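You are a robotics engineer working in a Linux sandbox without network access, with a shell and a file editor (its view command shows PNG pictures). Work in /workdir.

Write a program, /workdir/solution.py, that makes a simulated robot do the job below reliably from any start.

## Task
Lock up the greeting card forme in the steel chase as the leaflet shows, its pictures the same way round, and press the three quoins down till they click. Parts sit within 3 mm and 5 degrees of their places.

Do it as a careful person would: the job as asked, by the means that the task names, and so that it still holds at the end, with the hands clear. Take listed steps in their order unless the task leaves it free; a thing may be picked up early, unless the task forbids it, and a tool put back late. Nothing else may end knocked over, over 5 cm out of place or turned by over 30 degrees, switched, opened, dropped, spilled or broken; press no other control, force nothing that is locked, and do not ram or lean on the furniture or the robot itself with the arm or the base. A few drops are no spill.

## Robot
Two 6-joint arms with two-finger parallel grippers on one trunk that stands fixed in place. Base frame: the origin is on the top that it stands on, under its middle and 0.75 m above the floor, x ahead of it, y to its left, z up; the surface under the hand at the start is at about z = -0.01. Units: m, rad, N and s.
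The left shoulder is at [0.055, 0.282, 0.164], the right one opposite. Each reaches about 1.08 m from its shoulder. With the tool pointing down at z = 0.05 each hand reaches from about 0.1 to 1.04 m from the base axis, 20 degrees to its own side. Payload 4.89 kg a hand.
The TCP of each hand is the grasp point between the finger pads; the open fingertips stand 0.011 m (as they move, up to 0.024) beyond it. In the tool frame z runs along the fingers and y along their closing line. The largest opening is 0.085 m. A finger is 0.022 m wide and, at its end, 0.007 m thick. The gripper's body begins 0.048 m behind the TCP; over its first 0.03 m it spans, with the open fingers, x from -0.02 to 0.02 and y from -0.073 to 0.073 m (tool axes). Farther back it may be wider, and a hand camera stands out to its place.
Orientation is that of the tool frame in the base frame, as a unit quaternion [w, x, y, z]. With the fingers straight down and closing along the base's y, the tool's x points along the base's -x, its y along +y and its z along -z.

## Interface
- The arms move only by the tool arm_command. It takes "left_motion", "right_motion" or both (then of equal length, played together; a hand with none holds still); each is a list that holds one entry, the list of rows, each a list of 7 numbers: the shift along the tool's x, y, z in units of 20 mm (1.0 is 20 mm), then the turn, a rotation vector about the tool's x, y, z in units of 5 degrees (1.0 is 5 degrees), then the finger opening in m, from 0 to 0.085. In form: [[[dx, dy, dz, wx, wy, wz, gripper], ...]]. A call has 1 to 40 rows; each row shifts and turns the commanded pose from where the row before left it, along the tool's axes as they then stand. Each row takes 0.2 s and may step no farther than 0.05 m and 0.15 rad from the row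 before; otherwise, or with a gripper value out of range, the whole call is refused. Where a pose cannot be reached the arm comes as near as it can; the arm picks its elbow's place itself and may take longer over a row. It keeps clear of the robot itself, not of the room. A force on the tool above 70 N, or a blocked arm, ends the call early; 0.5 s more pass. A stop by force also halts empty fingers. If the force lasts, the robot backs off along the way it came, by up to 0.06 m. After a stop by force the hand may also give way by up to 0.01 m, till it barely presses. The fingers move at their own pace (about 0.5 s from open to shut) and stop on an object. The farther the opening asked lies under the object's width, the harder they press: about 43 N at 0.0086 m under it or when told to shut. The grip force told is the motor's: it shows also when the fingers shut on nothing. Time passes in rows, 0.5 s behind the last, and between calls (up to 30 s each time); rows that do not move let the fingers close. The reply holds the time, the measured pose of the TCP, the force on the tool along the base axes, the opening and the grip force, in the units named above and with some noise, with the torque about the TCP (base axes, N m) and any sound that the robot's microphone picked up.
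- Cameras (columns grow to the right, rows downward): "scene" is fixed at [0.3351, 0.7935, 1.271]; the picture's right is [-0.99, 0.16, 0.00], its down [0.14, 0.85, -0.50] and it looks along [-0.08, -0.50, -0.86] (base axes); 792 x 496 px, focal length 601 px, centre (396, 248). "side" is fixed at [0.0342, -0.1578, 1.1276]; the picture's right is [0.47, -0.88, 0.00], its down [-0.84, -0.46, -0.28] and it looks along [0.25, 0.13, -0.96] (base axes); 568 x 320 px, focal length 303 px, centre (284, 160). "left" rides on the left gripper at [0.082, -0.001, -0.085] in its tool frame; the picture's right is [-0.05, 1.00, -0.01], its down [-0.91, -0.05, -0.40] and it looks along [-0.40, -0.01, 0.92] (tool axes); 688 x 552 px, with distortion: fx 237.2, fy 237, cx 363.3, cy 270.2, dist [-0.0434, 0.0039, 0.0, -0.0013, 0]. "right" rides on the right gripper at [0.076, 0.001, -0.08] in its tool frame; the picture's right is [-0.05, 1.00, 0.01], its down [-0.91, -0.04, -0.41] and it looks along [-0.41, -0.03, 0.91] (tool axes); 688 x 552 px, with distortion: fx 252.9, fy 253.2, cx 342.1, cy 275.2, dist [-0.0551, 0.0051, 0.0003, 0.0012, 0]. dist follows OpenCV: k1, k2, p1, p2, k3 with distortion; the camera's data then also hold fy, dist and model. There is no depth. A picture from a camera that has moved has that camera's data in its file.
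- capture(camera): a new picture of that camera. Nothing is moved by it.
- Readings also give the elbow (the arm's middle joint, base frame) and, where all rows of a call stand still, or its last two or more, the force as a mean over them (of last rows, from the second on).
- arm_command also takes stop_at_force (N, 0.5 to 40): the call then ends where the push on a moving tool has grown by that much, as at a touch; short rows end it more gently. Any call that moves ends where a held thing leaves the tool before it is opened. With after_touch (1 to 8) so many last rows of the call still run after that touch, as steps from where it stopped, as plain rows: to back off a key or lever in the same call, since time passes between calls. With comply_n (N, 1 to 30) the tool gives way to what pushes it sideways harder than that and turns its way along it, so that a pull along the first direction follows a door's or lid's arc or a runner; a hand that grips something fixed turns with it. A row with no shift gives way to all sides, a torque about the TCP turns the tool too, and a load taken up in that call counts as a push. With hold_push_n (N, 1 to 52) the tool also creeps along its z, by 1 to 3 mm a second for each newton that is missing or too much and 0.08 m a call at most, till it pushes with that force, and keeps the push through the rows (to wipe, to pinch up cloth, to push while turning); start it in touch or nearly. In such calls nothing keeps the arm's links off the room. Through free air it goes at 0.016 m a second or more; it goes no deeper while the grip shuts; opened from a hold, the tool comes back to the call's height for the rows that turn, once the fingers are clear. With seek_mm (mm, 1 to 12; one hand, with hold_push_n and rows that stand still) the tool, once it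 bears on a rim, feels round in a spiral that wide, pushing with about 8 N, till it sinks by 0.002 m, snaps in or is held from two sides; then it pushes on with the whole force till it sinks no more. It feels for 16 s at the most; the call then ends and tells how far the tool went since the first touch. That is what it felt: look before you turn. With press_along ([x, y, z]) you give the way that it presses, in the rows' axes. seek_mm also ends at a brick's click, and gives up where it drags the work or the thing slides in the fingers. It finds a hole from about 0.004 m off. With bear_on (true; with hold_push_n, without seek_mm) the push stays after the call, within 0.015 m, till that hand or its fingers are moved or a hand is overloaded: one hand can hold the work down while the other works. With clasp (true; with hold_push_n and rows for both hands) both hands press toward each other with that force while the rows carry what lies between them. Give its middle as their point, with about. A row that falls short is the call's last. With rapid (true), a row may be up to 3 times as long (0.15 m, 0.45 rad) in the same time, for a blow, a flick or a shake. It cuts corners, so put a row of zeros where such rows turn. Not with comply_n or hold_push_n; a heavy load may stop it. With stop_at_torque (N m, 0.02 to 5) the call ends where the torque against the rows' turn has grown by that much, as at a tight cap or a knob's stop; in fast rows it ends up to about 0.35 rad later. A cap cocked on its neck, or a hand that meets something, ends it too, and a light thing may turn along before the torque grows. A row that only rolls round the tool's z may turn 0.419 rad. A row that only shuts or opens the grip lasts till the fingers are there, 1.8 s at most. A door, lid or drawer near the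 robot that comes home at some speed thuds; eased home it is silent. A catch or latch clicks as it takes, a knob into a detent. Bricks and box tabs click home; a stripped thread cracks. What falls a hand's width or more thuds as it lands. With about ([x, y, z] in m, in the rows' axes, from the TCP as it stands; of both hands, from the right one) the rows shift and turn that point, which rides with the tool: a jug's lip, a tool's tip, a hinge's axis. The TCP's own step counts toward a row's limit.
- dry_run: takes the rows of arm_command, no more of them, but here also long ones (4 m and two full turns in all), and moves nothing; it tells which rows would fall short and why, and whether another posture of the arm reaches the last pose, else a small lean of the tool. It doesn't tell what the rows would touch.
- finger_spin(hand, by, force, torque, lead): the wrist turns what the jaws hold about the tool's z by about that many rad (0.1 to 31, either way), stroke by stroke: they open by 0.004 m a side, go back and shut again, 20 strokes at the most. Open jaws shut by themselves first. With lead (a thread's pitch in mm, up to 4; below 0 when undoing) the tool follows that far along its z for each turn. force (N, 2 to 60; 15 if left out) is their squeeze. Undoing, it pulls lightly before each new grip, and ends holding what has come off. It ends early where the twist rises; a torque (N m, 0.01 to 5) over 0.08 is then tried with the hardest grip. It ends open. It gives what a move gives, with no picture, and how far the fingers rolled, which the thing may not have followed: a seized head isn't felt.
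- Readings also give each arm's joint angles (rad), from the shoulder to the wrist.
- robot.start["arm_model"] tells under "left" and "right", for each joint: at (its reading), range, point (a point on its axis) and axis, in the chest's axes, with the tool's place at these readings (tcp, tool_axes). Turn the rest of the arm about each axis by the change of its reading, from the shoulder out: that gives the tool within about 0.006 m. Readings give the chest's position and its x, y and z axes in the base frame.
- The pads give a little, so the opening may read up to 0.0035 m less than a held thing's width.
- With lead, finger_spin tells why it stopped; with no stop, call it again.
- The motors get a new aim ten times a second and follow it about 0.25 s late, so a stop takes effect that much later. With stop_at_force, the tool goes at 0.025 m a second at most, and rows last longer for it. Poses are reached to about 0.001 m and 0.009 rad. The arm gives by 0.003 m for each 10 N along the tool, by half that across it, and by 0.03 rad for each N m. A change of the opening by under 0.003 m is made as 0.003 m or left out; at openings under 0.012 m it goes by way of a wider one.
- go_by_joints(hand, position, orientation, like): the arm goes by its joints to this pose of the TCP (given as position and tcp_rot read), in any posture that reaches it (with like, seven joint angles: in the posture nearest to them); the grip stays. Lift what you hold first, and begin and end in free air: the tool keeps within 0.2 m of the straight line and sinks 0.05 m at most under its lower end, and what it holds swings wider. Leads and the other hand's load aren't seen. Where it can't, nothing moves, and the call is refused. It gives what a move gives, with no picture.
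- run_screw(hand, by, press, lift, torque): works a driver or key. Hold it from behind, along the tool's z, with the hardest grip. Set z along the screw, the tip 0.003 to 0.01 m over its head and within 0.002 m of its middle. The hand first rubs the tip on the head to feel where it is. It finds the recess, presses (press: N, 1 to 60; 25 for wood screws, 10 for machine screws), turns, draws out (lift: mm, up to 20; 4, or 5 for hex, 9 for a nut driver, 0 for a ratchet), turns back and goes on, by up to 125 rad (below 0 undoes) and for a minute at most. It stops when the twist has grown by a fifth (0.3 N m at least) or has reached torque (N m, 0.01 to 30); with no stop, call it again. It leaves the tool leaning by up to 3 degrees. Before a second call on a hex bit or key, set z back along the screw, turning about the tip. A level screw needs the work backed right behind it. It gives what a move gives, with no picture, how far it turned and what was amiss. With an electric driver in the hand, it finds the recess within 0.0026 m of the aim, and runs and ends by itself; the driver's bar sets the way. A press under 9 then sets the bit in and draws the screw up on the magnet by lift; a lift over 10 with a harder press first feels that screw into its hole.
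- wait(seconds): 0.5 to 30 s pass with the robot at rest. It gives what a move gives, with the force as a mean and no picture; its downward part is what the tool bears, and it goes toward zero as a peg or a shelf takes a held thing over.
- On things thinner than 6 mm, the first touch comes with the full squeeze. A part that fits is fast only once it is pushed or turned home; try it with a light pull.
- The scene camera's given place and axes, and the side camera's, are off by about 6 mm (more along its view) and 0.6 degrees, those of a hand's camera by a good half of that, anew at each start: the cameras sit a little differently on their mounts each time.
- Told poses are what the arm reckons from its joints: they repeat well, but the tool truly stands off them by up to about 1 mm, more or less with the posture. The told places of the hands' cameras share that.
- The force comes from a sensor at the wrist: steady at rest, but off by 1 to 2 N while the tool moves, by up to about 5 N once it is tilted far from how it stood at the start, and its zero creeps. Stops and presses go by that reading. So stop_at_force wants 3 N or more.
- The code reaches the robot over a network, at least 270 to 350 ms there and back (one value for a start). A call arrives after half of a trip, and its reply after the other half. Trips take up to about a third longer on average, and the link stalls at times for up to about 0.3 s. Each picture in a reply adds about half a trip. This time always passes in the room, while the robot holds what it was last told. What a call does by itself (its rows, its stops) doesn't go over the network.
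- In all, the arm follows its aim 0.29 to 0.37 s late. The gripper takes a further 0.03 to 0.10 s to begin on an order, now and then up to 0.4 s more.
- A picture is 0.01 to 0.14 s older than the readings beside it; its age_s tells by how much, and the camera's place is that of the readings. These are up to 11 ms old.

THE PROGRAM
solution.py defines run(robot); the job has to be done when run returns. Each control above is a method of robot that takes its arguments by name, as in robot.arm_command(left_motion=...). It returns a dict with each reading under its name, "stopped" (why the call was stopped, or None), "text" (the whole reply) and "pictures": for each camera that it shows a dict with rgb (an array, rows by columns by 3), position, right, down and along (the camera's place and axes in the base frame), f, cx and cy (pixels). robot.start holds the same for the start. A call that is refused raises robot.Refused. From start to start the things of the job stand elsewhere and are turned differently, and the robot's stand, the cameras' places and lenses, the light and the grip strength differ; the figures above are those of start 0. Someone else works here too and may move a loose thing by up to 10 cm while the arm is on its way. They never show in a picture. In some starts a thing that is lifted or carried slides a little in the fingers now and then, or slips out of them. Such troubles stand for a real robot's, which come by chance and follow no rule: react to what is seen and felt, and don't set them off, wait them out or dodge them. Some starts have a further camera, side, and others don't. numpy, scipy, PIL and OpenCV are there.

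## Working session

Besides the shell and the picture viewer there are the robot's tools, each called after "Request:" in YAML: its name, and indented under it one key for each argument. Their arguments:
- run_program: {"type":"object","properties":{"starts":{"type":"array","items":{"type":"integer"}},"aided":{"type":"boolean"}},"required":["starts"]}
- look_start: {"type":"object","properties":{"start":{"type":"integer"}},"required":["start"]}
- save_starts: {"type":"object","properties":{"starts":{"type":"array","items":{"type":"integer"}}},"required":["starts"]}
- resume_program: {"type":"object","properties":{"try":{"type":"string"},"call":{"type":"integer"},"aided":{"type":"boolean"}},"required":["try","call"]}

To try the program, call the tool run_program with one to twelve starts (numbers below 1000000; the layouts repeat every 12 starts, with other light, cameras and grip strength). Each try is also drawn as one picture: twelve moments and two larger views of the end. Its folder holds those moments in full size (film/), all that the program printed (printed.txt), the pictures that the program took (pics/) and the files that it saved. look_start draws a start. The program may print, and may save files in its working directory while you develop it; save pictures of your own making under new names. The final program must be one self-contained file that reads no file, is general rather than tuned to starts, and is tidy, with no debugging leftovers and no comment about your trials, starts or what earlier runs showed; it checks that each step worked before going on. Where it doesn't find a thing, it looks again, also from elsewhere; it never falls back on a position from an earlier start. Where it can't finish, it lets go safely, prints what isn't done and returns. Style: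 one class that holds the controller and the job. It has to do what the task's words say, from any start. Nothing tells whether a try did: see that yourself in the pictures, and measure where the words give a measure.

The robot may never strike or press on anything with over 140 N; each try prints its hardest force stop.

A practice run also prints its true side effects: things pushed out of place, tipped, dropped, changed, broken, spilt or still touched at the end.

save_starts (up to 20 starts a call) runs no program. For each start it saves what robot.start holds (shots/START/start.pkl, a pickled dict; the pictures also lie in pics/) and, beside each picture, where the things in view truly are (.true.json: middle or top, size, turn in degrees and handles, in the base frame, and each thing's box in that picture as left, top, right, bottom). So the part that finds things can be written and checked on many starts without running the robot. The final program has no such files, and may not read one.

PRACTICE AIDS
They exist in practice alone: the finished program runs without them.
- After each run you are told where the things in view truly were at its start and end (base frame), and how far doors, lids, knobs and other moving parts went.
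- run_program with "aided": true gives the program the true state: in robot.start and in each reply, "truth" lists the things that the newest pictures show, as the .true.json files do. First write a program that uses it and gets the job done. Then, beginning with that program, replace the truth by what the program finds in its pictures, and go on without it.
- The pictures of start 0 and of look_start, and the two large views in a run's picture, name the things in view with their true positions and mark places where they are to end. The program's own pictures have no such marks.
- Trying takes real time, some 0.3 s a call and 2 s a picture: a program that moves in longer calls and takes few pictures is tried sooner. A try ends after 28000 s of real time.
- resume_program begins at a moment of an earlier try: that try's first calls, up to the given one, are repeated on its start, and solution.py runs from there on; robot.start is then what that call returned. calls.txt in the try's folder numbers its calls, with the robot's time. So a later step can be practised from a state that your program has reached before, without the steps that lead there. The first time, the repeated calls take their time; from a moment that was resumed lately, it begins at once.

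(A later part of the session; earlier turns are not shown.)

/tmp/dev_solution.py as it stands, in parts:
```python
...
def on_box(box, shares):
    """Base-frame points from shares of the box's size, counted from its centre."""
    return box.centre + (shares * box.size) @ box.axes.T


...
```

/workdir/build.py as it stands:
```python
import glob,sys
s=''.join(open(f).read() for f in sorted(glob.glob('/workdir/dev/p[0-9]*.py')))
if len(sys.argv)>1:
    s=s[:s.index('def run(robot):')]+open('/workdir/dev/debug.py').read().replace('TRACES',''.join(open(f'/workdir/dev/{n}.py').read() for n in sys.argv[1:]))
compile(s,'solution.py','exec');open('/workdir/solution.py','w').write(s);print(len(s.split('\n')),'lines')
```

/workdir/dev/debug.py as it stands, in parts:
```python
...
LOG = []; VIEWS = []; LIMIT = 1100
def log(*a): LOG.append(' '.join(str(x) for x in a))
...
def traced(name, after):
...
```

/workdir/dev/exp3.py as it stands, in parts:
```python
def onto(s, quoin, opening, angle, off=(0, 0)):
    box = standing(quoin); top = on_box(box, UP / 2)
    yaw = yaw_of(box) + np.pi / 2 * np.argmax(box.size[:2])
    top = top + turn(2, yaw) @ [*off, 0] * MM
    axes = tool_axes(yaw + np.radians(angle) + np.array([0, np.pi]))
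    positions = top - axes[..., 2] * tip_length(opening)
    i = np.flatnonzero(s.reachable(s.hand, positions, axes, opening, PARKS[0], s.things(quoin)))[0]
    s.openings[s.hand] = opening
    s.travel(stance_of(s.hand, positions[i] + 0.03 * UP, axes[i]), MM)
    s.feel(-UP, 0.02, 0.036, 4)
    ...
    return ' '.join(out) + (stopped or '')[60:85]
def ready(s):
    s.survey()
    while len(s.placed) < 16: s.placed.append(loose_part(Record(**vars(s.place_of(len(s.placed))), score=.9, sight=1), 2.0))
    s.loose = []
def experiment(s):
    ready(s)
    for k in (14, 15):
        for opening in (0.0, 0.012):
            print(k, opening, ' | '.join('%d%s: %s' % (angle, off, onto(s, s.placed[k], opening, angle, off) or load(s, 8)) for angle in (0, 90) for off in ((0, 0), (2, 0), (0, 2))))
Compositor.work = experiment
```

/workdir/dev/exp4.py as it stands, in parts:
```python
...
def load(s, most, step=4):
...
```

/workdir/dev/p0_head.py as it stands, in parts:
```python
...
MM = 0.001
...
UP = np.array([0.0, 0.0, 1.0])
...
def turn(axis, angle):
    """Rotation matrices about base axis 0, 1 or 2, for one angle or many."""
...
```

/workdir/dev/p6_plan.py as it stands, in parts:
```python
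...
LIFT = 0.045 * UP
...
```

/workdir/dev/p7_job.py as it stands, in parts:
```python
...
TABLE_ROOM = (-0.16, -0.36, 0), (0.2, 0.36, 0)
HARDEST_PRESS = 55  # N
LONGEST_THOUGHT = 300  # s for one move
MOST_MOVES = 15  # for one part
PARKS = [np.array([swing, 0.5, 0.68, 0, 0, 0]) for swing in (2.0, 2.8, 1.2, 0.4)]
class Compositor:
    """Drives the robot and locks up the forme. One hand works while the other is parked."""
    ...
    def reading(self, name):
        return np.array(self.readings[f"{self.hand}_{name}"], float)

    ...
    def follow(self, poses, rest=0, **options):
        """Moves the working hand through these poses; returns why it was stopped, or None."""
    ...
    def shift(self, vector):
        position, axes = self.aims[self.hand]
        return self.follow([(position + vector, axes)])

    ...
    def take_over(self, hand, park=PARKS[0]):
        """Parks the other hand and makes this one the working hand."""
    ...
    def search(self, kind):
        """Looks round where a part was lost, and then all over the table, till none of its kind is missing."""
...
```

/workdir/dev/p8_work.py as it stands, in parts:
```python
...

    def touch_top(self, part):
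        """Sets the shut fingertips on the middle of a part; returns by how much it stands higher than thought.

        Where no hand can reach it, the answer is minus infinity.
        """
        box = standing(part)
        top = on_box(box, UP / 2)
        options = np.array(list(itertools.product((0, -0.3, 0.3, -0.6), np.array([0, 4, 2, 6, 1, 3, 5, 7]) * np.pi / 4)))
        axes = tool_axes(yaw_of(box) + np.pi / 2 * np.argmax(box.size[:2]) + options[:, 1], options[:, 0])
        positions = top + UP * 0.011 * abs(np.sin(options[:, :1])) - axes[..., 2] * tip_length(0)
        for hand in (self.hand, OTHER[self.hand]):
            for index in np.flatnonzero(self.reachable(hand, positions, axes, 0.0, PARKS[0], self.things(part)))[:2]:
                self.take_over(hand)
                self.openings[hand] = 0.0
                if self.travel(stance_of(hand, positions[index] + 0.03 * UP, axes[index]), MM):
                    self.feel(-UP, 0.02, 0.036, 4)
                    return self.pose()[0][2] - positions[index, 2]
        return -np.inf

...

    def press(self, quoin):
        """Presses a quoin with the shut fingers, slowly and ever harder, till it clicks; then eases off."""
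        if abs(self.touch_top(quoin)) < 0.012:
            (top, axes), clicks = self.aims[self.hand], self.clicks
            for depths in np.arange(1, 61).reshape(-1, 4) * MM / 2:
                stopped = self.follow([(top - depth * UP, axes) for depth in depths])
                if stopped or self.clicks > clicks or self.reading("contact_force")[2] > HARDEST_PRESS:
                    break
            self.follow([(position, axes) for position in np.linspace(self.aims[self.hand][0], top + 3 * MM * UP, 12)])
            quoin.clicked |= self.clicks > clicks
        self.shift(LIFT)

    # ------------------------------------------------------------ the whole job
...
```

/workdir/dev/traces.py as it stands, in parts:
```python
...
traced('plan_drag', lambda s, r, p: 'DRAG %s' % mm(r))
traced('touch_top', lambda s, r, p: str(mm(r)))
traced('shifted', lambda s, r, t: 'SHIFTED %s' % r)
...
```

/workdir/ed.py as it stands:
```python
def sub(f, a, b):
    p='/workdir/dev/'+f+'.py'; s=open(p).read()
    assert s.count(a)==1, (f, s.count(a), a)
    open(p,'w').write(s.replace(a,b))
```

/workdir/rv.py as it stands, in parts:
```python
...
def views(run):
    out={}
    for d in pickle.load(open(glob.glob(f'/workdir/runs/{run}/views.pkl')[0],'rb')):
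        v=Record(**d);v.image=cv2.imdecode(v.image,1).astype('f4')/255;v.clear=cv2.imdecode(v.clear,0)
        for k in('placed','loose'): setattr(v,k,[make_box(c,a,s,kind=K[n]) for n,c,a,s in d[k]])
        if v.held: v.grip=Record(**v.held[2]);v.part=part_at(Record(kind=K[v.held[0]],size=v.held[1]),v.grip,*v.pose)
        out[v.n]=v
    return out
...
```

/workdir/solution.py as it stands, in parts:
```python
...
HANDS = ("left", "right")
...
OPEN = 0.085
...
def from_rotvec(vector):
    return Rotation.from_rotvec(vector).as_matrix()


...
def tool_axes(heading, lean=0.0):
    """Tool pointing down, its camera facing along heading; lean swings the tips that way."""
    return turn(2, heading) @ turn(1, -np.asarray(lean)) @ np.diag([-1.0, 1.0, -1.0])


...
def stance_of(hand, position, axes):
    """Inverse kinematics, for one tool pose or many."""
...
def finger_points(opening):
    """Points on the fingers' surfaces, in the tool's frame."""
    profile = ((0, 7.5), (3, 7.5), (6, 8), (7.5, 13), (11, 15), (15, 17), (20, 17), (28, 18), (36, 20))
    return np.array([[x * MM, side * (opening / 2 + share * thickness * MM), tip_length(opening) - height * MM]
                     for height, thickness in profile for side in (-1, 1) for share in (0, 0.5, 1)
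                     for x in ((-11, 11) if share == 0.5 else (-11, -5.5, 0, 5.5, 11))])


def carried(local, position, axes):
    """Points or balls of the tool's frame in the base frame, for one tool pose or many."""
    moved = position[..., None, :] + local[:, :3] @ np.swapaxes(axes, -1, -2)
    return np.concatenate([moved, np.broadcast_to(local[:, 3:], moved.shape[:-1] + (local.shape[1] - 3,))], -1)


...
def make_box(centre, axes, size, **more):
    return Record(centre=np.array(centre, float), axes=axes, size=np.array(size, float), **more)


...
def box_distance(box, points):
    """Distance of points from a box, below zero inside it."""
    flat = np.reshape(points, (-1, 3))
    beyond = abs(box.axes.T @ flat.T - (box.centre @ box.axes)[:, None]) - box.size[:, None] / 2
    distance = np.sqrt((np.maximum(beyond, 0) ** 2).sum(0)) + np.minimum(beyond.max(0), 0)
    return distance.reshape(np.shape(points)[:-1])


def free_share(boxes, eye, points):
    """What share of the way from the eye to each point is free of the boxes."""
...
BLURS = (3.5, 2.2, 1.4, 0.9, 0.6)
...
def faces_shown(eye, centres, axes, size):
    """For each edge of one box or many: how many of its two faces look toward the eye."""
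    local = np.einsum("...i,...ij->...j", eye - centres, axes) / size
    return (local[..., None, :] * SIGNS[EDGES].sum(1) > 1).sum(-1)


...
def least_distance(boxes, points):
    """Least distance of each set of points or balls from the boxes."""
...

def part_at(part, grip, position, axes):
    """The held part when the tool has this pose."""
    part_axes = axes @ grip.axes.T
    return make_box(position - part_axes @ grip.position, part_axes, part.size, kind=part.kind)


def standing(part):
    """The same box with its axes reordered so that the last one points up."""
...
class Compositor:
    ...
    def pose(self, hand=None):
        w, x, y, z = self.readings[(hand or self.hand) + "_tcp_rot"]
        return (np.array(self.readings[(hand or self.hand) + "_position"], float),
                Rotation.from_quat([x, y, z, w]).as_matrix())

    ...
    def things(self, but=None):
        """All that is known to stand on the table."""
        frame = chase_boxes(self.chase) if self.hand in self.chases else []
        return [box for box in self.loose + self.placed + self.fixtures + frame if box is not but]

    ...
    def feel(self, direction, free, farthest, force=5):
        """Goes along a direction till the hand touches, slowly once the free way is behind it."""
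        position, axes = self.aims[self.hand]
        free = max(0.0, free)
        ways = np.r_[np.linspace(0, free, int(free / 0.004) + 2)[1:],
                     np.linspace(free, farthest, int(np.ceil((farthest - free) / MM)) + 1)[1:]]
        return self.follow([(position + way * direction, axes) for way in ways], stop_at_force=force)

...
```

Request:
resume_program:
  try: "040_start404"
  call: 483

```text
start 404: the program ran to its end; ended at 1378 s after 0 calls; force stops 0; side effects: none; picture: runs/051_start404/film.png
truly, at the start (base frame, m): long wooden stick middle [0.045, -0.109, 0.0], turned -144.0 degrees; copper lantern die middle [0.411, -0.286, 0.004], turned 171.0 degrees; green spacer middle [0.322, -0.441, 0.001], turned -85.0 degrees; big brass die middle [0.374, -0.582, 0.004], turned 26.0 degrees; green spacer middle [0.407, -0.349, 0.001], turned -168.0 degrees; copper lantern die middle [0.392, -0.144, 0.004], turned 5.0 degrees; long wooden stick middle [0.164, 0.082, 0.0], turned -33.0 degrees; black quad middle [0.098, -0.306, 0.001], turned 165.0 degrees; long brass die middle [0.339, -0.351, 0.004], turned 142.0 degrees; small coin die middle [0.208, -0.364, 0.004], turned 123.0 degrees; black quad middle [0.229, -0.437, 0.001], turned -169.0 degrees; long wooden stick middle [0.271, 0.133, 0.0], turned 94.0 degrees; dark side stick middle [0.173, -0.199, 0.0], turned -173.0 degrees; red spring quoin middle [0.226, 0.344, 0.002], turned -108.0 degrees; red spring quoin middle [0.463, 0.045, 0.002], turned 59.0 degrees; blue spring quoin middle [0.346, 0.119, 0.002], turned -174.0 degrees
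truly, at the end (base frame, m): long wooden stick middle [0.284, -0.127, 0.005], turned -85.0 degrees; copper lantern die middle [0.321, -0.187, 0.008], turned -85.0 degrees; green spacer middle [0.318, -0.162, 0.006], turned -85.0 degrees; big brass die middle [0.315, -0.124, 0.008], turned -85.0 degrees; green spacer middle [0.311, -0.085, 0.006], turned 95.0 degrees; copper lantern die middle [0.309, -0.061, 0.008], turned -85.0 degrees; long wooden stick middle [0.345, -0.121, 0.005], turned -85.0 degrees; black quad middle [0.272, -0.198, 0.006], turned 95.0 degrees; long brass die middle [0.264, -0.117, 0.008], turned -85.0 degrees; small coin die middle [0.269, -0.175, 0.008], turned 95.0 degrees; black quad middle [0.259, -0.06, 0.006], turned -175.0 degrees; long wooden stick middle [0.246, -0.131, 0.005], turned 95.0 degrees; dark side stick middle [0.303, -0.215, 0.005], turned 95.0 degrees; red spring quoin middle [0.228, -0.178, 0.008], turned -85.0 degrees; red spring quoin middle [0.22, -0.092, 0.008], turned -84.0 degrees; blue spring quoin middle [0.306, -0.236, 0.008], turned 95.0 degrees
File "solution.py", line 1626, in reachable
    below, above = stance_of(hand, positions, axes), stance_of(hand, positions + LIFT + asides, axes)
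                   ~~~~~~~~~^^^^^^^^^^^^^^^^^^^^^^^
  File "solution.py", line 76, in stance_of
    wrist = position * mirror - HAND * axes[..., 2]
                                ~~~~~^~~~~~~~~~~~~~
numpy._core._exceptions._UFuncNoLoopError: ufunc 'multiply' did not contain a loop with signature matching types (dtype('<U5'), dtype('float64')) -> None

calls 483 pictures 0 cpu 0 clock 1377.4
```

```bash
cd /workdir && sed -i 's/\bHAND\b/WHICH/g' dev/exp4.py && python build.py traces resume exp4
```

```text
2213 lines
```

Request:
resume_program:
  try: "040_start404"
  call: 483

```text
start 404: the program ran to its end; ended at 1452 s after 32 calls; force stops 1, the hardest at 86 N; side effects: none; picture: runs/052_start404/film.png
truly, at the start (base frame, m): long wooden stick middle [0.045, -0.109, 0.0], turned -144.0 degrees; copper lantern die middle [0.411, -0.286, 0.004], turned 171.0 degrees; green spacer middle [0.322, -0.441, 0.001], turned -85.0 degrees; big brass die middle [0.374, -0.582, 0.004], turned 26.0 degrees; green spacer middle [0.407, -0.349, 0.001], turned -168.0 degrees; copper lantern die middle [0.392, -0.144, 0.004], turned 5.0 degrees; long wooden stick middle [0.164, 0.082, 0.0], turned -33.0 degrees; black quad middle [0.098, -0.306, 0.001], turned 165.0 degrees; long brass die middle [0.339, -0.351, 0.004], turned 142.0 degrees; small coin die middle [0.208, -0.364, 0.004], turned 123.0 degrees; black quad middle [0.229, -0.437, 0.001], turned -169.0 degrees; long wooden stick middle [0.271, 0.133, 0.0], turned 94.0 degrees; dark side stick middle [0.173, -0.199, 0.0], turned -173.0 degrees; red spring quoin middle [0.226, 0.344, 0.002], turned -108.0 degrees; red spring quoin middle [0.463, 0.045, 0.002], turned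 59.0 degrees; blue spring quoin middle [0.346, 0.119, 0.002], turned -174.0 degrees
truly, at the end (base frame, m): long wooden stick middle [0.284, -0.127, 0.005], turned -85.0 degrees; copper lantern die middle [0.321, -0.187, 0.008], turned -85.0 degrees; green spacer middle [0.318, -0.162, 0.006], turned -85.0 degrees; big brass die middle [0.315, -0.124, 0.008], turned -85.0 degrees; green spacer middle [0.311, -0.085, 0.006], turned 95.0 degrees; copper lantern die middle [0.309, -0.061, 0.008], turned -85.0 degrees; long wooden stick middle [0.345, -0.121, 0.005], turned -85.0 degrees; black quad middle [0.272, -0.198, 0.006], turned 95.0 degrees; long brass die middle [0.264, -0.117, 0.008], turned -85.0 degrees; small coin die middle [0.269, -0.175, 0.008], turned 95.0 degrees; black quad middle [0.259, -0.06, 0.006], turned -175.0 degrees; long wooden stick middle [0.246, -0.131, 0.005], turned 95.0 degrees; dark side stick middle [0.303, -0.215, 0.005], turned 95.0 degrees; red spring quoin middle [0.228, -0.177, 0.006], turned -84.0 degrees; red spring quoin middle [0.22, -0.093, 0.006], turned -84.0 degrees; blue spring quoin middle [0.305, -0.236, 0.006], turned 95.0 degrees
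right 0 13 0.45 6 12 18 21 27 33*
right 0 14 0.57 6 20 36 33 27 42 2*its limit at 86 N (the re
right 0 15 0.59 6 13 22 28 34 43 47*
calls 515 pictures 0 cpu 0 clock 1451.3
```

```bash
cd /workdir && python - <<'E'
from ed import sub
sub('p8_work','''    def press(self, quoin):
        """Presses a quoin with the shut fingers, slowly and ever harder, till it clicks; then eases off."""
        if abs(self.touch_top(quoin)) < 0.012:
            (top, axes), clicks = self.aims[self.hand], self.clicks
            for depths in np.arange(1, 61).reshape(-1, 4) * MM / 2:
                stopped = self.follow([(top - depth * UP, axes) for depth in depths])
                if stopped or self.clicks > clicks or self.reading("contact_force")[2] > HARDEST_PRESS:
                    break
            self.follow([(position, axes) for position in np.linspace(self.aims[self.hand][0], top + 3 * MM * UP, 12)])
            quoin.clicked |= self.clicks > clicks
        self.shift(LIFT)
''','''    def bear_down(self):
        """Presses slowly and ever harder till a click, then eases off; tells whether it gave up for a rattle."""
        (top, axes), clicks, rattles = self.aims[self.hand], self.clicks, False
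        for depths in np.arange(1, 61).reshape(-1, 3) * MM / 2:
            if self.follow([(top - depth * UP, axes) for depth in depths], rest=3) or self.clicks > clicks:
                break
            force = self.reading("mean force")[2]
            rattles = abs(self.reading("contact_force")[2] - force) > RATTLE
            if rattles or force > HARDEST_PRESS:
                break
        self.follow([(position, axes) for position in np.linspace(self.aims[self.hand][0], top + 3 * MM * UP, 12)])
        return rattles

    def press(self, quoin):
        """Presses a quoin home with the shut fingers.

        One that rattles under them would snap in with a hard jolt, so they are then set on it a little aside.
        """
        clicks = self.clicks
        for attempt in range(8):
            aside = 2 * MM * turn(2, 2.4 * attempt)[0] * (attempt > 0)
            rattles = abs(self.touch_top(quoin, aside)) < 0.012 and self.bear_down()
            self.shift(LIFT)
            if self.clicks > clicks or not rattles:
                break
        quoin.clicked |= self.clicks > clicks
''')
sub('p8_work','''    def touch_top(self, part):
        """Sets the shut fingertips on the middle of a part; returns by how much it stands higher than thought.
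''','''    def touch_top(self, part, aside=0.0):
        """Sets the shut fingertips on or beside a part's middle; returns by how much it stands higher than thought.
''')
sub('p8_work','top = on_box(box, UP / 2)\n','top = on_box(box, UP / 2) + aside\n')
sub('p8_work','np.pi / 2 * np.argmax(box.size[:2]) + options','np.pi / 2 * np.argmin(box.size[:2]) + options')
sub('p7_job','HARDEST_PRESS = 55  # N\n','HARDEST_PRESS = 55  # N\nRATTLE = 2.5  # N between a force reading and the mean\n')
s=open('dev/exp3.py').read()
open('dev/exp5.py','w').write(s[s.index('def ready'):s.index('def experiment')]+'''def experiment(s):
    ready(s)
    if WHICH != s.hand: s.take_over(WHICH)
    for k in (14, 13, 15): s.press(s.placed[k])
    print('\\n'.join(l for l in LOG if 'bear' in l or 'limit' in l), s.clicks)
Compositor.work = experiment
WHICH = 'right'
''')
open('dev/traces.py','a').write('''FORCES = []
def felt(s, r, *a, **k):
    if k.get('rest') == 3:
        m = s.readings.get(s.hand + '_mean force', [0, 0, -99])[2]; FORCES.append('%.0f%+.0f%s' % (m, s.reading('contact_force')[2] - m, '*' * ('snap' in str(s.readings.get('heard')))))
traced('follow', felt)
traced('bear_down', lambda s, r: ('RATTLE ' * bool(r) + ' '.join(FORCES).replace('+0', '').replace('-0', ''), FORCES.clear())[0])
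''')
E
sed -i "s/traced('touch_top', lambda s, r, p:/traced('touch_top', lambda s, r, *p:/" dev/traces.py; python build.py traces resume exp5
```

```text
2198 lines
```

Request:
resume_program:
  try: "040_start404"
  call: 483

```text
start 404: the program ran to its end; ended at 1484 s after 43 calls; force stops 0; side effects: none; picture: runs/053_start404/film.png
truly, at the start (base frame, m): long wooden stick middle [0.045, -0.109, 0.0], turned -144.0 degrees; copper lantern die middle [0.411, -0.286, 0.004], turned 171.0 degrees; green spacer middle [0.322, -0.441, 0.001], turned -85.0 degrees; big brass die middle [0.374, -0.582, 0.004], turned 26.0 degrees; green spacer middle [0.407, -0.349, 0.001], turned -168.0 degrees; copper lantern die middle [0.392, -0.144, 0.004], turned 5.0 degrees; long wooden stick middle [0.164, 0.082, 0.0], turned -33.0 degrees; black quad middle [0.098, -0.306, 0.001], turned 165.0 degrees; long brass die middle [0.339, -0.351, 0.004], turned 142.0 degrees; small coin die middle [0.208, -0.364, 0.004], turned 123.0 degrees; black quad middle [0.229, -0.437, 0.001], turned -169.0 degrees; long wooden stick middle [0.271, 0.133, 0.0], turned 94.0 degrees; dark side stick middle [0.173, -0.199, 0.0], turned -173.0 degrees; red spring quoin middle [0.226, 0.344, 0.002], turned -108.0 degrees; red spring quoin middle [0.463, 0.045, 0.002], turned 59.0 degrees; blue spring quoin middle [0.346, 0.119, 0.002], turned -174.0 degrees
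truly, at the end (base frame, m): long wooden stick middle [0.284, -0.127, 0.005], turned -85.0 degrees; copper lantern die middle [0.321, -0.187, 0.008], turned -85.0 degrees; green spacer middle [0.318, -0.162, 0.006], turned -85.0 degrees; big brass die middle [0.315, -0.124, 0.008], turned -85.0 degrees; green spacer middle [0.311, -0.085, 0.006], turned 95.0 degrees; copper lantern die middle [0.309, -0.061, 0.008], turned -85.0 degrees; long wooden stick middle [0.345, -0.121, 0.005], turned -85.0 degrees; black quad middle [0.272, -0.198, 0.006], turned 95.0 degrees; long brass die middle [0.264, -0.117, 0.008], turned -85.0 degrees; small coin die middle [0.269, -0.175, 0.008], turned 95.0 degrees; black quad middle [0.259, -0.06, 0.006], turned -175.0 degrees; long wooden stick middle [0.246, -0.131, 0.005], turned 95.0 degrees; dark side stick middle [0.303, -0.215, 0.005], turned 95.0 degrees; red spring quoin middle [0.228, -0.177, 0.006], turned -85.0 degrees; red spring quoin middle [0.22, -0.093, 0.006], turned -84.0 degrees; blue spring quoin middle [0.305, -0.236, 0.006], turned 95.0 degrees
 497 r bear_down 3 10 13 19 22 26 32 35 41 43 48* 
 510 r bear_down 3 9 12 18 21 24 29 32* 
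 525 r bear_down 4 9 13 18 21 26+2 31 34 40 42 45*  3
calls 526 pictures 0 cpu 0 clock 1484.2
```

```bash
cd /workdir && cp -r dev old/dev_ctx7c && python build.py traces resume exp5 && sed -i 's/np.pi \/ 2 \* np.argmin(box.size\[:2\]) + options/np.pi \/ 2 * np.argmax(box.size[:2]) + options/; s/for k in (14, 13, 15): s.press/for k in (13, 14, 15): s.press/' solution.py && grep -c "np.argmax(box.size\[:2\]) + options" solution.py
```

```text
2198 lines
1
```

Request:
resume_program:
  try: "040_start404"
  call: 483

```text
start 404: the program ran to its end; ended at 1480 s after 42 calls; force stops 2, the hardest at 89 N; side effects: none; picture: runs/054_start404/film.png
truly, at the start (base frame, m): long wooden stick middle [0.045, -0.109, 0.0], turned -144.0 degrees; copper lantern die middle [0.411, -0.286, 0.004], turned 171.0 degrees; green spacer middle [0.322, -0.441, 0.001], turned -85.0 degrees; big brass die middle [0.374, -0.582, 0.004], turned 26.0 degrees; green spacer middle [0.407, -0.349, 0.001], turned -168.0 degrees; copper lantern die middle [0.392, -0.144, 0.004], turned 5.0 degrees; long wooden stick middle [0.164, 0.082, 0.0], turned -33.0 degrees; black quad middle [0.098, -0.306, 0.001], turned 165.0 degrees; long brass die middle [0.339, -0.351, 0.004], turned 142.0 degrees; small coin die middle [0.208, -0.364, 0.004], turned 123.0 degrees; black quad middle [0.229, -0.437, 0.001], turned -169.0 degrees; long wooden stick middle [0.271, 0.133, 0.0], turned 94.0 degrees; dark side stick middle [0.173, -0.199, 0.0], turned -173.0 degrees; red spring quoin middle [0.226, 0.344, 0.002], turned -108.0 degrees; red spring quoin middle [0.463, 0.045, 0.002], turned 59.0 degrees; blue spring quoin middle [0.346, 0.119, 0.002], turned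 -174.0 degrees
truly, at the end (base frame, m): long wooden stick middle [0.284, -0.127, 0.005], turned -85.0 degrees; copper lantern die middle [0.321, -0.187, 0.008], turned -85.0 degrees; green spacer middle [0.318, -0.162, 0.006], turned -85.0 degrees; big brass die middle [0.315, -0.124, 0.008], turned -85.0 degrees; green spacer middle [0.311, -0.085, 0.006], turned 95.0 degrees; copper lantern die middle [0.309, -0.061, 0.008], turned -85.0 degrees; long wooden stick middle [0.345, -0.121, 0.005], turned -85.0 degrees; black quad middle [0.272, -0.198, 0.006], turned 95.0 degrees; long brass die middle [0.264, -0.117, 0.008], turned -85.0 degrees; small coin die middle [0.269, -0.175, 0.008], turned 95.0 degrees; black quad middle [0.259, -0.06, 0.006], turned -175.0 degrees; long wooden stick middle [0.246, -0.131, 0.005], turned 95.0 degrees; dark side stick middle [0.303, -0.215, 0.005], turned 95.0 degrees; red spring quoin middle [0.228, -0.177, 0.006], turned -85.0 degrees; red spring quoin middle [0.22, -0.093, 0.006], turned -84.0 degrees; blue spring quoin middle [0.305, -0.236, 0.006], turned 95.0 degrees
 492 REPLY stopped in row 6 (right hand): the force on the tool passed its limit at 89 N (the readings are from after the stop); the commanded pose is now the measured one ['snap'] []
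 493 r bear_down 3 9 12 18 21 24 31-29* 
 508 REPLY stopped in row 3 (right hand): the force on the tool passed its limit at 89 N (the readings are from after the stop); the commanded pose is now the measured one ['snap'] []
 509 r bear_down 4 10 12 18 22 25 31 34 40 43 -99+101* 
 524 r bear_down 3 10 13 19 22 25 31 34 40 43 47*  3
calls 525 pictures 0 cpu 0 clock 1480.1
```

```bash
cd /workdir && cat > t34.py <<'E'
import glob,re,pickle,numpy as np
rows=[]
for d in sorted(glob.glob('runs/02[256]_*')+glob.glob('runs/03[15]_*')+glob.glob('runs/040_*')):
    try: V=pickle.load(open(d+'/views.pkl','rb'))
    except Exception as e: continue
    P=V[-1]['placed']
    if len(P)<16: continue
    L=[l.split() for l in open(d+'/log.txt') if re.match(r' *\d+ ',l)]
    k=0;last=None;stop=0;n=0
    for w in L:
        if len(w)>2 and w[2]=='touch_top': last=int(w[0]);stop=0
        t=' '.join(w)
        if 'snap' in t and last:
            n=int(w[0])-last; m=re.search(r'limit at (\d+)',t); stop=int(m.group(1)) if m else 0
        if len(w)>2 and w[2]=='press' and k<3:
            c=P[13+k][1]; r=np.hypot(c[0]-.055,c[1]-(.282 if w[1]=='l' else -.282)); k+=1
            rows.append((r,n if '022' not in d else 7,stop,d[5:]))
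for lo,hi in((0,.25),(.25,.3),(.3,.35),(.35,.4),(.4,.5),(.5,1)):
    R=[x for x in rows if lo<=x[0]<hi]
    print(lo,hi,'presses',len(R),'hard',sum(x[1]>=6 for x in R),'stops',[(x[2],x[3]) for x in R if x[2]])
E
python t34.py
```

```text
0 0.25 presses 5 hard 3 stops [(145, '022_start104'), (327, '040_start404')]
0.25 0.3 presses 26 hard 15 stops [(106, '022_start104')]
0.3 0.35 presses 38 hard 22 stops []
0.35 0.4 presses 36 hard 19 stops [(70, '040_start409')]
0.4 0.5 presses 32 hard 20 stops []
0.5 1 presses 10 hard 8 stops []
```

```bash
cd /workdir && python - <<'E'
from ed import sub
sub('p8_work','''        """Presses a quoin home with the shut fingers.

        One that rattles under them would snap in with a hard jolt, so they are then set on it a little aside.
        """
        clicks = self.clicks
''','''        """Presses a quoin home with the shut fingers; where it rattles, they are set on it anew a little aside.

        The farther arm does it, since an outstretched arm takes the jolt of the snap more softly than a folded one.
        """
        clicks = self.clicks
        self.take_over(HANDS[int(quoin.centre[1] > 0)])
''')
E
python build.py traces resume exp5 && sed -i 's/np.pi \/ 2 \* np.argmin(box.size\[:2\]) + options/np.pi \/ 2 * np.argmax(box.size[:2]) + options/; s/for k in (14, 13, 15): s.press/for k in (13, 14, 15): s.press/' solution.py
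```

```text
2199 lines
```

Request:
resume_program:
  try: "040_start404"
  call: 483

```text
start 404: the program ran to its end; ended at 1519 s after 53 calls; force stops 0; side effects: none; picture: runs/055_start404/film.png
truly, at the start (base frame, m): long wooden stick middle [0.045, -0.109, 0.0], turned -144.0 degrees; copper lantern die middle [0.411, -0.286, 0.004], turned 171.0 degrees; green spacer middle [0.322, -0.441, 0.001], turned -85.0 degrees; big brass die middle [0.374, -0.582, 0.004], turned 26.0 degrees; green spacer middle [0.407, -0.349, 0.001], turned -168.0 degrees; copper lantern die middle [0.392, -0.144, 0.004], turned 5.0 degrees; long wooden stick middle [0.164, 0.082, 0.0], turned -33.0 degrees; black quad middle [0.098, -0.306, 0.001], turned 165.0 degrees; long brass die middle [0.339, -0.351, 0.004], turned 142.0 degrees; small coin die middle [0.208, -0.364, 0.004], turned 123.0 degrees; black quad middle [0.229, -0.437, 0.001], turned -169.0 degrees; long wooden stick middle [0.271, 0.133, 0.0], turned 94.0 degrees; dark side stick middle [0.173, -0.199, 0.0], turned -173.0 degrees; red spring quoin middle [0.226, 0.344, 0.002], turned -108.0 degrees; red spring quoin middle [0.463, 0.045, 0.002], turned 59.0 degrees; blue spring quoin middle [0.346, 0.119, 0.002], turned -174.0 degrees
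truly, at the end (base frame, m): long wooden stick middle [0.284, -0.127, 0.005], turned -85.0 degrees; copper lantern die middle [0.321, -0.187, 0.008], turned -85.0 degrees; green spacer middle [0.318, -0.162, 0.006], turned -85.0 degrees; big brass die middle [0.315, -0.124, 0.008], turned -85.0 degrees; green spacer middle [0.311, -0.085, 0.006], turned 95.0 degrees; copper lantern die middle [0.309, -0.061, 0.008], turned -85.0 degrees; long wooden stick middle [0.345, -0.121, 0.005], turned -85.0 degrees; black quad middle [0.272, -0.198, 0.006], turned 95.0 degrees; long brass die middle [0.264, -0.117, 0.008], turned -85.0 degrees; small coin die middle [0.269, -0.175, 0.008], turned 95.0 degrees; black quad middle [0.259, -0.06, 0.006], turned -175.0 degrees; long wooden stick middle [0.246, -0.131, 0.005], turned 95.0 degrees; dark side stick middle [0.303, -0.215, 0.005], turned 95.0 degrees; red spring quoin middle [0.228, -0.177, 0.006], turned -85.0 degrees; red spring quoin middle [0.22, -0.093, 0.006], turned -85.0 degrees; blue spring quoin middle [0.305, -0.236, 0.006], turned 95.0 degrees
 497 l bear_down 3 8 11 16 18 21 26 29 32* 
 515 l bear_down 3 8 10 15 17 22 25 27 32 34 39 41 43 47* 
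 535 l bear_down 3 7 10 14 16 20 22 25 29 31 36 38 42 44 48 49*  3
calls 536 pictures 0 cpu 0 clock 1518.6
```

```bash
cd /workdir && python - <<'E'
from ed import sub
sub('p8_work','np.arange(1, 61).reshape(-1, 3)','np.arange(1, 79).reshape(-1, 3)')
sub('p7_job','HARDEST_PRESS = 55','HARDEST_PRESS = 58')
s=open('dev/exp5.py').read()
open('dev/exp6.py','w').write(s.replace("    for k in (14, 13, 15): s.press(s.placed[k])\n","""    global RATTLE
    RATTLE = -1; s.press(s.placed[14]); RATTLE = 2.5
    for k in (14, 13, 15, 15): s.press(s.placed[k])
"""))
E
python build.py traces resume exp6
```

```text
2201 lines
```

Request:
resume_program:
  try: "040_start404"
  call: 483

```text
start 404: the program ran to its end; ended at 1680 s after 118 calls; force stops 0; side effects: none; picture: runs/056_start404/film.png
truly, at the start (base frame, m): long wooden stick middle [0.045, -0.109, 0.0], turned -144.0 degrees; copper lantern die middle [0.411, -0.286, 0.004], turned 171.0 degrees; green spacer middle [0.322, -0.441, 0.001], turned -85.0 degrees; big brass die middle [0.374, -0.582, 0.004], turned 26.0 degrees; green spacer middle [0.407, -0.349, 0.001], turned -168.0 degrees; copper lantern die middle [0.392, -0.144, 0.004], turned 5.0 degrees; long wooden stick middle [0.164, 0.082, 0.0], turned -33.0 degrees; black quad middle [0.098, -0.306, 0.001], turned 165.0 degrees; long brass die middle [0.339, -0.351, 0.004], turned 142.0 degrees; small coin die middle [0.208, -0.364, 0.004], turned 123.0 degrees; black quad middle [0.229, -0.437, 0.001], turned -169.0 degrees; long wooden stick middle [0.271, 0.133, 0.0], turned 94.0 degrees; dark side stick middle [0.173, -0.199, 0.0], turned -173.0 degrees; red spring quoin middle [0.226, 0.344, 0.002],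 turned -108.0 degrees; red spring quoin middle [0.463, 0.045, 0.002], turned 59.0 degrees; blue spring quoin middle [0.346, 0.119, 0.002], turned -174.0 degrees
truly, at the end (base frame, m): long wooden stick middle [0.284, -0.127, 0.005], turned -85.0 degrees; copper lantern die middle [0.321, -0.187, 0.008], turned -85.0 degrees; green spacer middle [0.318, -0.162, 0.006], turned -85.0 degrees; big brass die middle [0.315, -0.124, 0.008], turned -85.0 degrees; green spacer middle [0.311, -0.085, 0.006], turned 95.0 degrees; copper lantern die middle [0.309, -0.061, 0.008], turned -85.0 degrees; long wooden stick middle [0.345, -0.121, 0.005], turned -85.0 degrees; black quad middle [0.272, -0.198, 0.006], turned 95.0 degrees; long brass die middle [0.264, -0.117, 0.008], turned -85.0 degrees; small coin die middle [0.269, -0.175, 0.008], turned 95.0 degrees; black quad middle [0.259, -0.06, 0.006], turned -175.0 degrees; long wooden stick middle [0.246, -0.131, 0.005], turned 95.0 degrees; dark side stick middle [0.303, -0.215, 0.005], turned 95.0 degrees; red spring quoin middle [0.228, -0.177, 0.006], turned -85.0 degrees; red spring quoin middle [0.22, -0.093, 0.006], turned -84.0 degrees; blue spring quoin middle [0.305, -0.236, 0.006], turned 95.0 degrees
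 490 l bear_down RATTLE 3 
 495 l bear_down RATTLE 3 
 500 l bear_down RATTLE 3 
 505 l bear_down RATTLE 3 
 510 l bear_down RATTLE 3 
 515 l bear_down RATTLE 3 
 520 l bear_down RATTLE 3 
 525 l bear_down RATTLE 3 
 543 l bear_down 3 7 10 15 17 21 24 27 31 34 38 40 42 46* 
 557 l bear_down 3 8 10 15 18 20 25 27 30* 
 577 l bear_down 3 7 9 14 15 19 22 24 29 31 35 37 41 43 48 49* 
 600 l bear_down 3 7 10 14 16 20 22 26 29 31 35 38 42 44 49 51 55 57 62  3
calls 601 pictures 0 cpu 1 clock 1679.4
```

```bash
cd /workdir && cp -r dev old/dev_ctx7d && python build.py && python - <<'E'
import ast,re,collections
src=open('solution.py').read(); t=ast.parse(src)
words=collections.Counter(re.findall(r'[A-Za-z_]\w*',src))
loads=collections.Counter(n.id for n in ast.walk(t) if isinstance(n,ast.Name) and isinstance(n.ctx,ast.Load))
attrs=collections.Counter(n.attr for n in ast.walk(t) if isinstance(n,ast.Attribute) and isinstance(n.ctx,ast.Load))
for n in t.body:
    names=[]
    if isinstance(n,(ast.FunctionDef,ast.ClassDef)): names=[n.name]
    elif isinstance(n,ast.Assign): names=[m.id for x in n.targets for m in ast.walk(x) if isinstance(m,ast.Name)]
    elif isinstance(n,(ast.Import,ast.ImportFrom)): names=[a.asname or a.name for a in n.names]
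    for k in names:
        if not loads[k]: print('unused top',k)
    if isinstance(n,ast.ClassDef):
        print('class',n.name)
        for m in n.body:
            if isinstance(m,ast.FunctionDef) and not attrs[m.name]: print('unused method',m.name)
for f in ast.walk(t):
    if isinstance(f,ast.FunctionDef):
        L={n.id for n in ast.walk(f) if isinstance(n,ast.Name) and isinstance(n.ctx,ast.Load)}
        S={n.id for n in ast.walk(f) if isinstance(n,ast.Name) and isinstance(n.ctx,ast.Store)}|{a.arg for a in f.args.args}
        u=S-L-{'_','self'}
        if u: print('unused local',f.name,u)
for i,l in enumerate(src.split('\n'),1):
    if len(l)>120: print(i,len(l),l.strip()[:200])
print([l.strip() for l in src.split('\n') if re.search(r'print\(|open\(|start\b|trial|debug|pickle',l)])
E
```

```text
2109 lines
unused top part_at
class Compositor
unused method __init__
846 121 sheet.front = np.float32(sheet.eye[2] + (sheet.origin - sheet.eye)[2] * free_share(known, sheet.eye, grid[::2, ::2]))
862 124 sheet.maps = [cv2.GaussianBlur(maps, None, blur) * np.float32([np.hypot(1, blur / 0.8)] * 2 + [1, 1]) for blur in BLURS]
885 122 weight = np.float32([0, 1, 0.5])[faces_shown(sheet.eye, centres, axes, size)] * np.minimum(1, np.hypot(x, y) / 12)
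937 121 tilts = rng.normal(size=(count, 3)) * (rng.uniform(size=(count, 1)) < 0.5) * 0.014 / np.sqrt(size @ size - size ** 2)
972 122 for stage, (kept, tries, apart) in enumerate(((500, 8, 8), (200, 12, 10), (100, 16, 15), (50, 20, 25), (30, 24, 40))):
1562 122 known = [box for box in [*self.things(guess), *decoys] if box_distance(box, point) < 0.3 and box.size.max() < 0.3]
1863 121 axes = from_rotvec(0.28 * np.cross(ahead, UP)) @ tool_axes(np.arctan2(ahead[1], ahead[0]) + side * np.pi / 2)
1864 121 tip = part.centre - ahead * (place.size[axis] / 2 + lead) + across * aside + UP * (height - part.size[2] / 2)
1866 126 room = least_distance(boxes, carried(finger_points(OPEN), np.linspace(position, position + way * ahead, 4), axes))
1871 129 for _, position, axes in sorted(options, key=lambda o: o[0] + 0.3 * MM * abs(stance_of(hand, *o[1:])[5] - last))[:6]:
1879 122 bears = not self.feel(-UP, 0.029, 0.03, 4) and self.feel(ahead, lead + way - 0.002, lead + way + 0.007, 8)
1894 121 options = np.array(list(itertools.product((0, -0.3, 0.3, -0.6), np.array([0, 4, 2, 6, 1, 3, 5, 7]) * np.pi / 4)))
2104 122 print("Not done: " + "; ".join(faults) if faults else "The forme is locked up and all three quoins have clicked.")
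['def find_route(start, goal, is_free, rng):', '"""Stances from start to goal whose straight links are free, or None."""', 'for route in ([start, goal], [start, start + higher, goal + higher, goal]):', 'trees = [[[start]], [[goal]]]', 'aim = start + (goal - start) * share + rng.normal(size=6) * spread + [0, 0, 0.06, 0, 0, 0]', 'route, short = min(routes, key=length), [start]', 'start, sight = (eye - box.centre) @ box.axes, (points - eye) @ box.axes + 1e-12', 'middle, half = -start / sight, abs(box.size / 2 / sight)', 'start = make_box(guess.centre + guess.axes @ shift, turn(2, angle) @ guess.axes, guess.size, kind=guess.kind)', 'other = fit_part(view, start, blockers, passes=passes)', 'self.readings = dict(robot.start)', 'print("Not done: " + "; ".join(faults) if faults else "The forme is locked up and all three quoins have clicked.")']
```

```bash
cd /workdir && python - <<'E'
from ed import sub
sub('p6_plan','''def part_at(part, grip, position, axes):
    """The held part when the tool has this pose."""
    part_axes = axes @ grip.axes.T
    return make_box(position - part_axes @ grip.position, part_axes, part.size, kind=part.kind)


''','')
def line(f, old, *new):
    s=open(f'dev/{f}.py').read().split('\n'); i=[k for k,l in enumerate(s) if l.strip().startswith(old)]
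    assert len(i)==1,(old,i); pad=s[i[0]][:len(s[i[0]])-len(s[i[0]].lstrip())]
    s[i[0]:i[0]+1]=[pad+n for n in new]; open(f'dev/{f}.py','w').write('\n'.join(s))
line('p5_stray','sheet.front = np.float32(','free = free_share(known, sheet.eye, grid[::2, ::2])','sheet.front = np.float32(sheet.eye[2] + (sheet.origin - sheet.eye)[2] * free)')
line('p5_stray','sheet.maps = [cv2','sheet.maps = [cv2.GaussianBlur(maps, None, blur) * np.float32([np.hypot(1, blur / 0.8)] * 2 + [1, 1])','              for blur in BLURS]')
line('p5_stray','weight = np.float32([0, 1, 0.5])','weight = (np.float32([0, 1, 0.5])[faces_shown(sheet.eye, centres, axes, size)]','          * np.minimum(1, np.hypot(x, y) / 12))')
line('p5_stray','tilts = rng.normal(size=(count, 3)) *','tilts = (rng.normal(size=(count, 3)) * (rng.uniform(size=(count, 1)) < 0.5)','         * 0.014 / np.sqrt(size @ size - size ** 2))')
line('p5_stray','for stage, (kept, tries, apart)','stages = (500, 8, 8), (200, 12, 10), (100, 16, 15), (50, 20, 25), (30, 24, 40)','for stage, (kept, tries, apart) in enumerate(stages):')
line('p7_job','known = [box for box in [*self.things(guess)','known = [box for box in [*self.things(guess), *decoys]','         if box_distance(box, point) < 0.3 and box.size.max() < 0.3]')
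line('p8_work','axes = from_rotvec(0.28','heading = np.arctan2(ahead[1], ahead[0]) + side * np.pi / 2','axes = from_rotvec(0.28 * np.cross(ahead, UP)) @ tool_axes(heading)')
line('p8_work','tip = part.centre - ahead','tip = (part.centre - ahead * (place.size[axis] / 2 + lead) + across * aside','       + UP * (height - part.size[2] / 2))')
line('p8_work','room = least_distance(boxes, carried(finger_points(OPEN)','stroke = np.linspace(position, position + way * ahead, 4)','room = least_distance(boxes, carried(finger_points(OPEN), stroke, axes))')
line('p8_work','for _, position, axes in sorted(options','ranked = sorted(options, key=lambda o: o[0] + 0.3 * MM * abs(stance_of(hand, *o[1:])[5] - last))','for _, position, axes in ranked[:6]:')
line('p8_work','bears = not self.feel','bears = (not self.feel(-UP, 0.029, 0.03, 4)','         and self.feel(ahead, lead + way - 0.002, lead + way + 0.007, 8))')
line('p8_work','options = np.array(list(itertools.product((0, -0.3','headings = np.array([0, 4, 2, 6, 1, 3, 5, 7]) * np.pi / 4','options = np.array(list(itertools.product((0, -0.3, 0.3, -0.6), headings)))')
line('p8_work','print("Not done: "','print("Not done: " + "; ".join(faults) if faults else "The forme is locked up and its quoins have clicked.")')
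E
python build.py && awk 'length>120' solution.py | wc -l; grep -n "free = free_share(known" -B12 -A18 solution.py | grep -nE "\bfree\b|def "; grep -c "\bstages\b" solution.py; python -c "import solution"
```

```text
2115 lines
0
1:834-def cells(sheet, points):
7:840-def make_sheet(view, grid, kind, known):
13:846:    free = free_share(known, sheet.eye, grid[::2, ::2])
14:847-    sheet.front = np.float32(sheet.eye[2] + (sheet.origin - sheet.eye)[2] * free)
2
```

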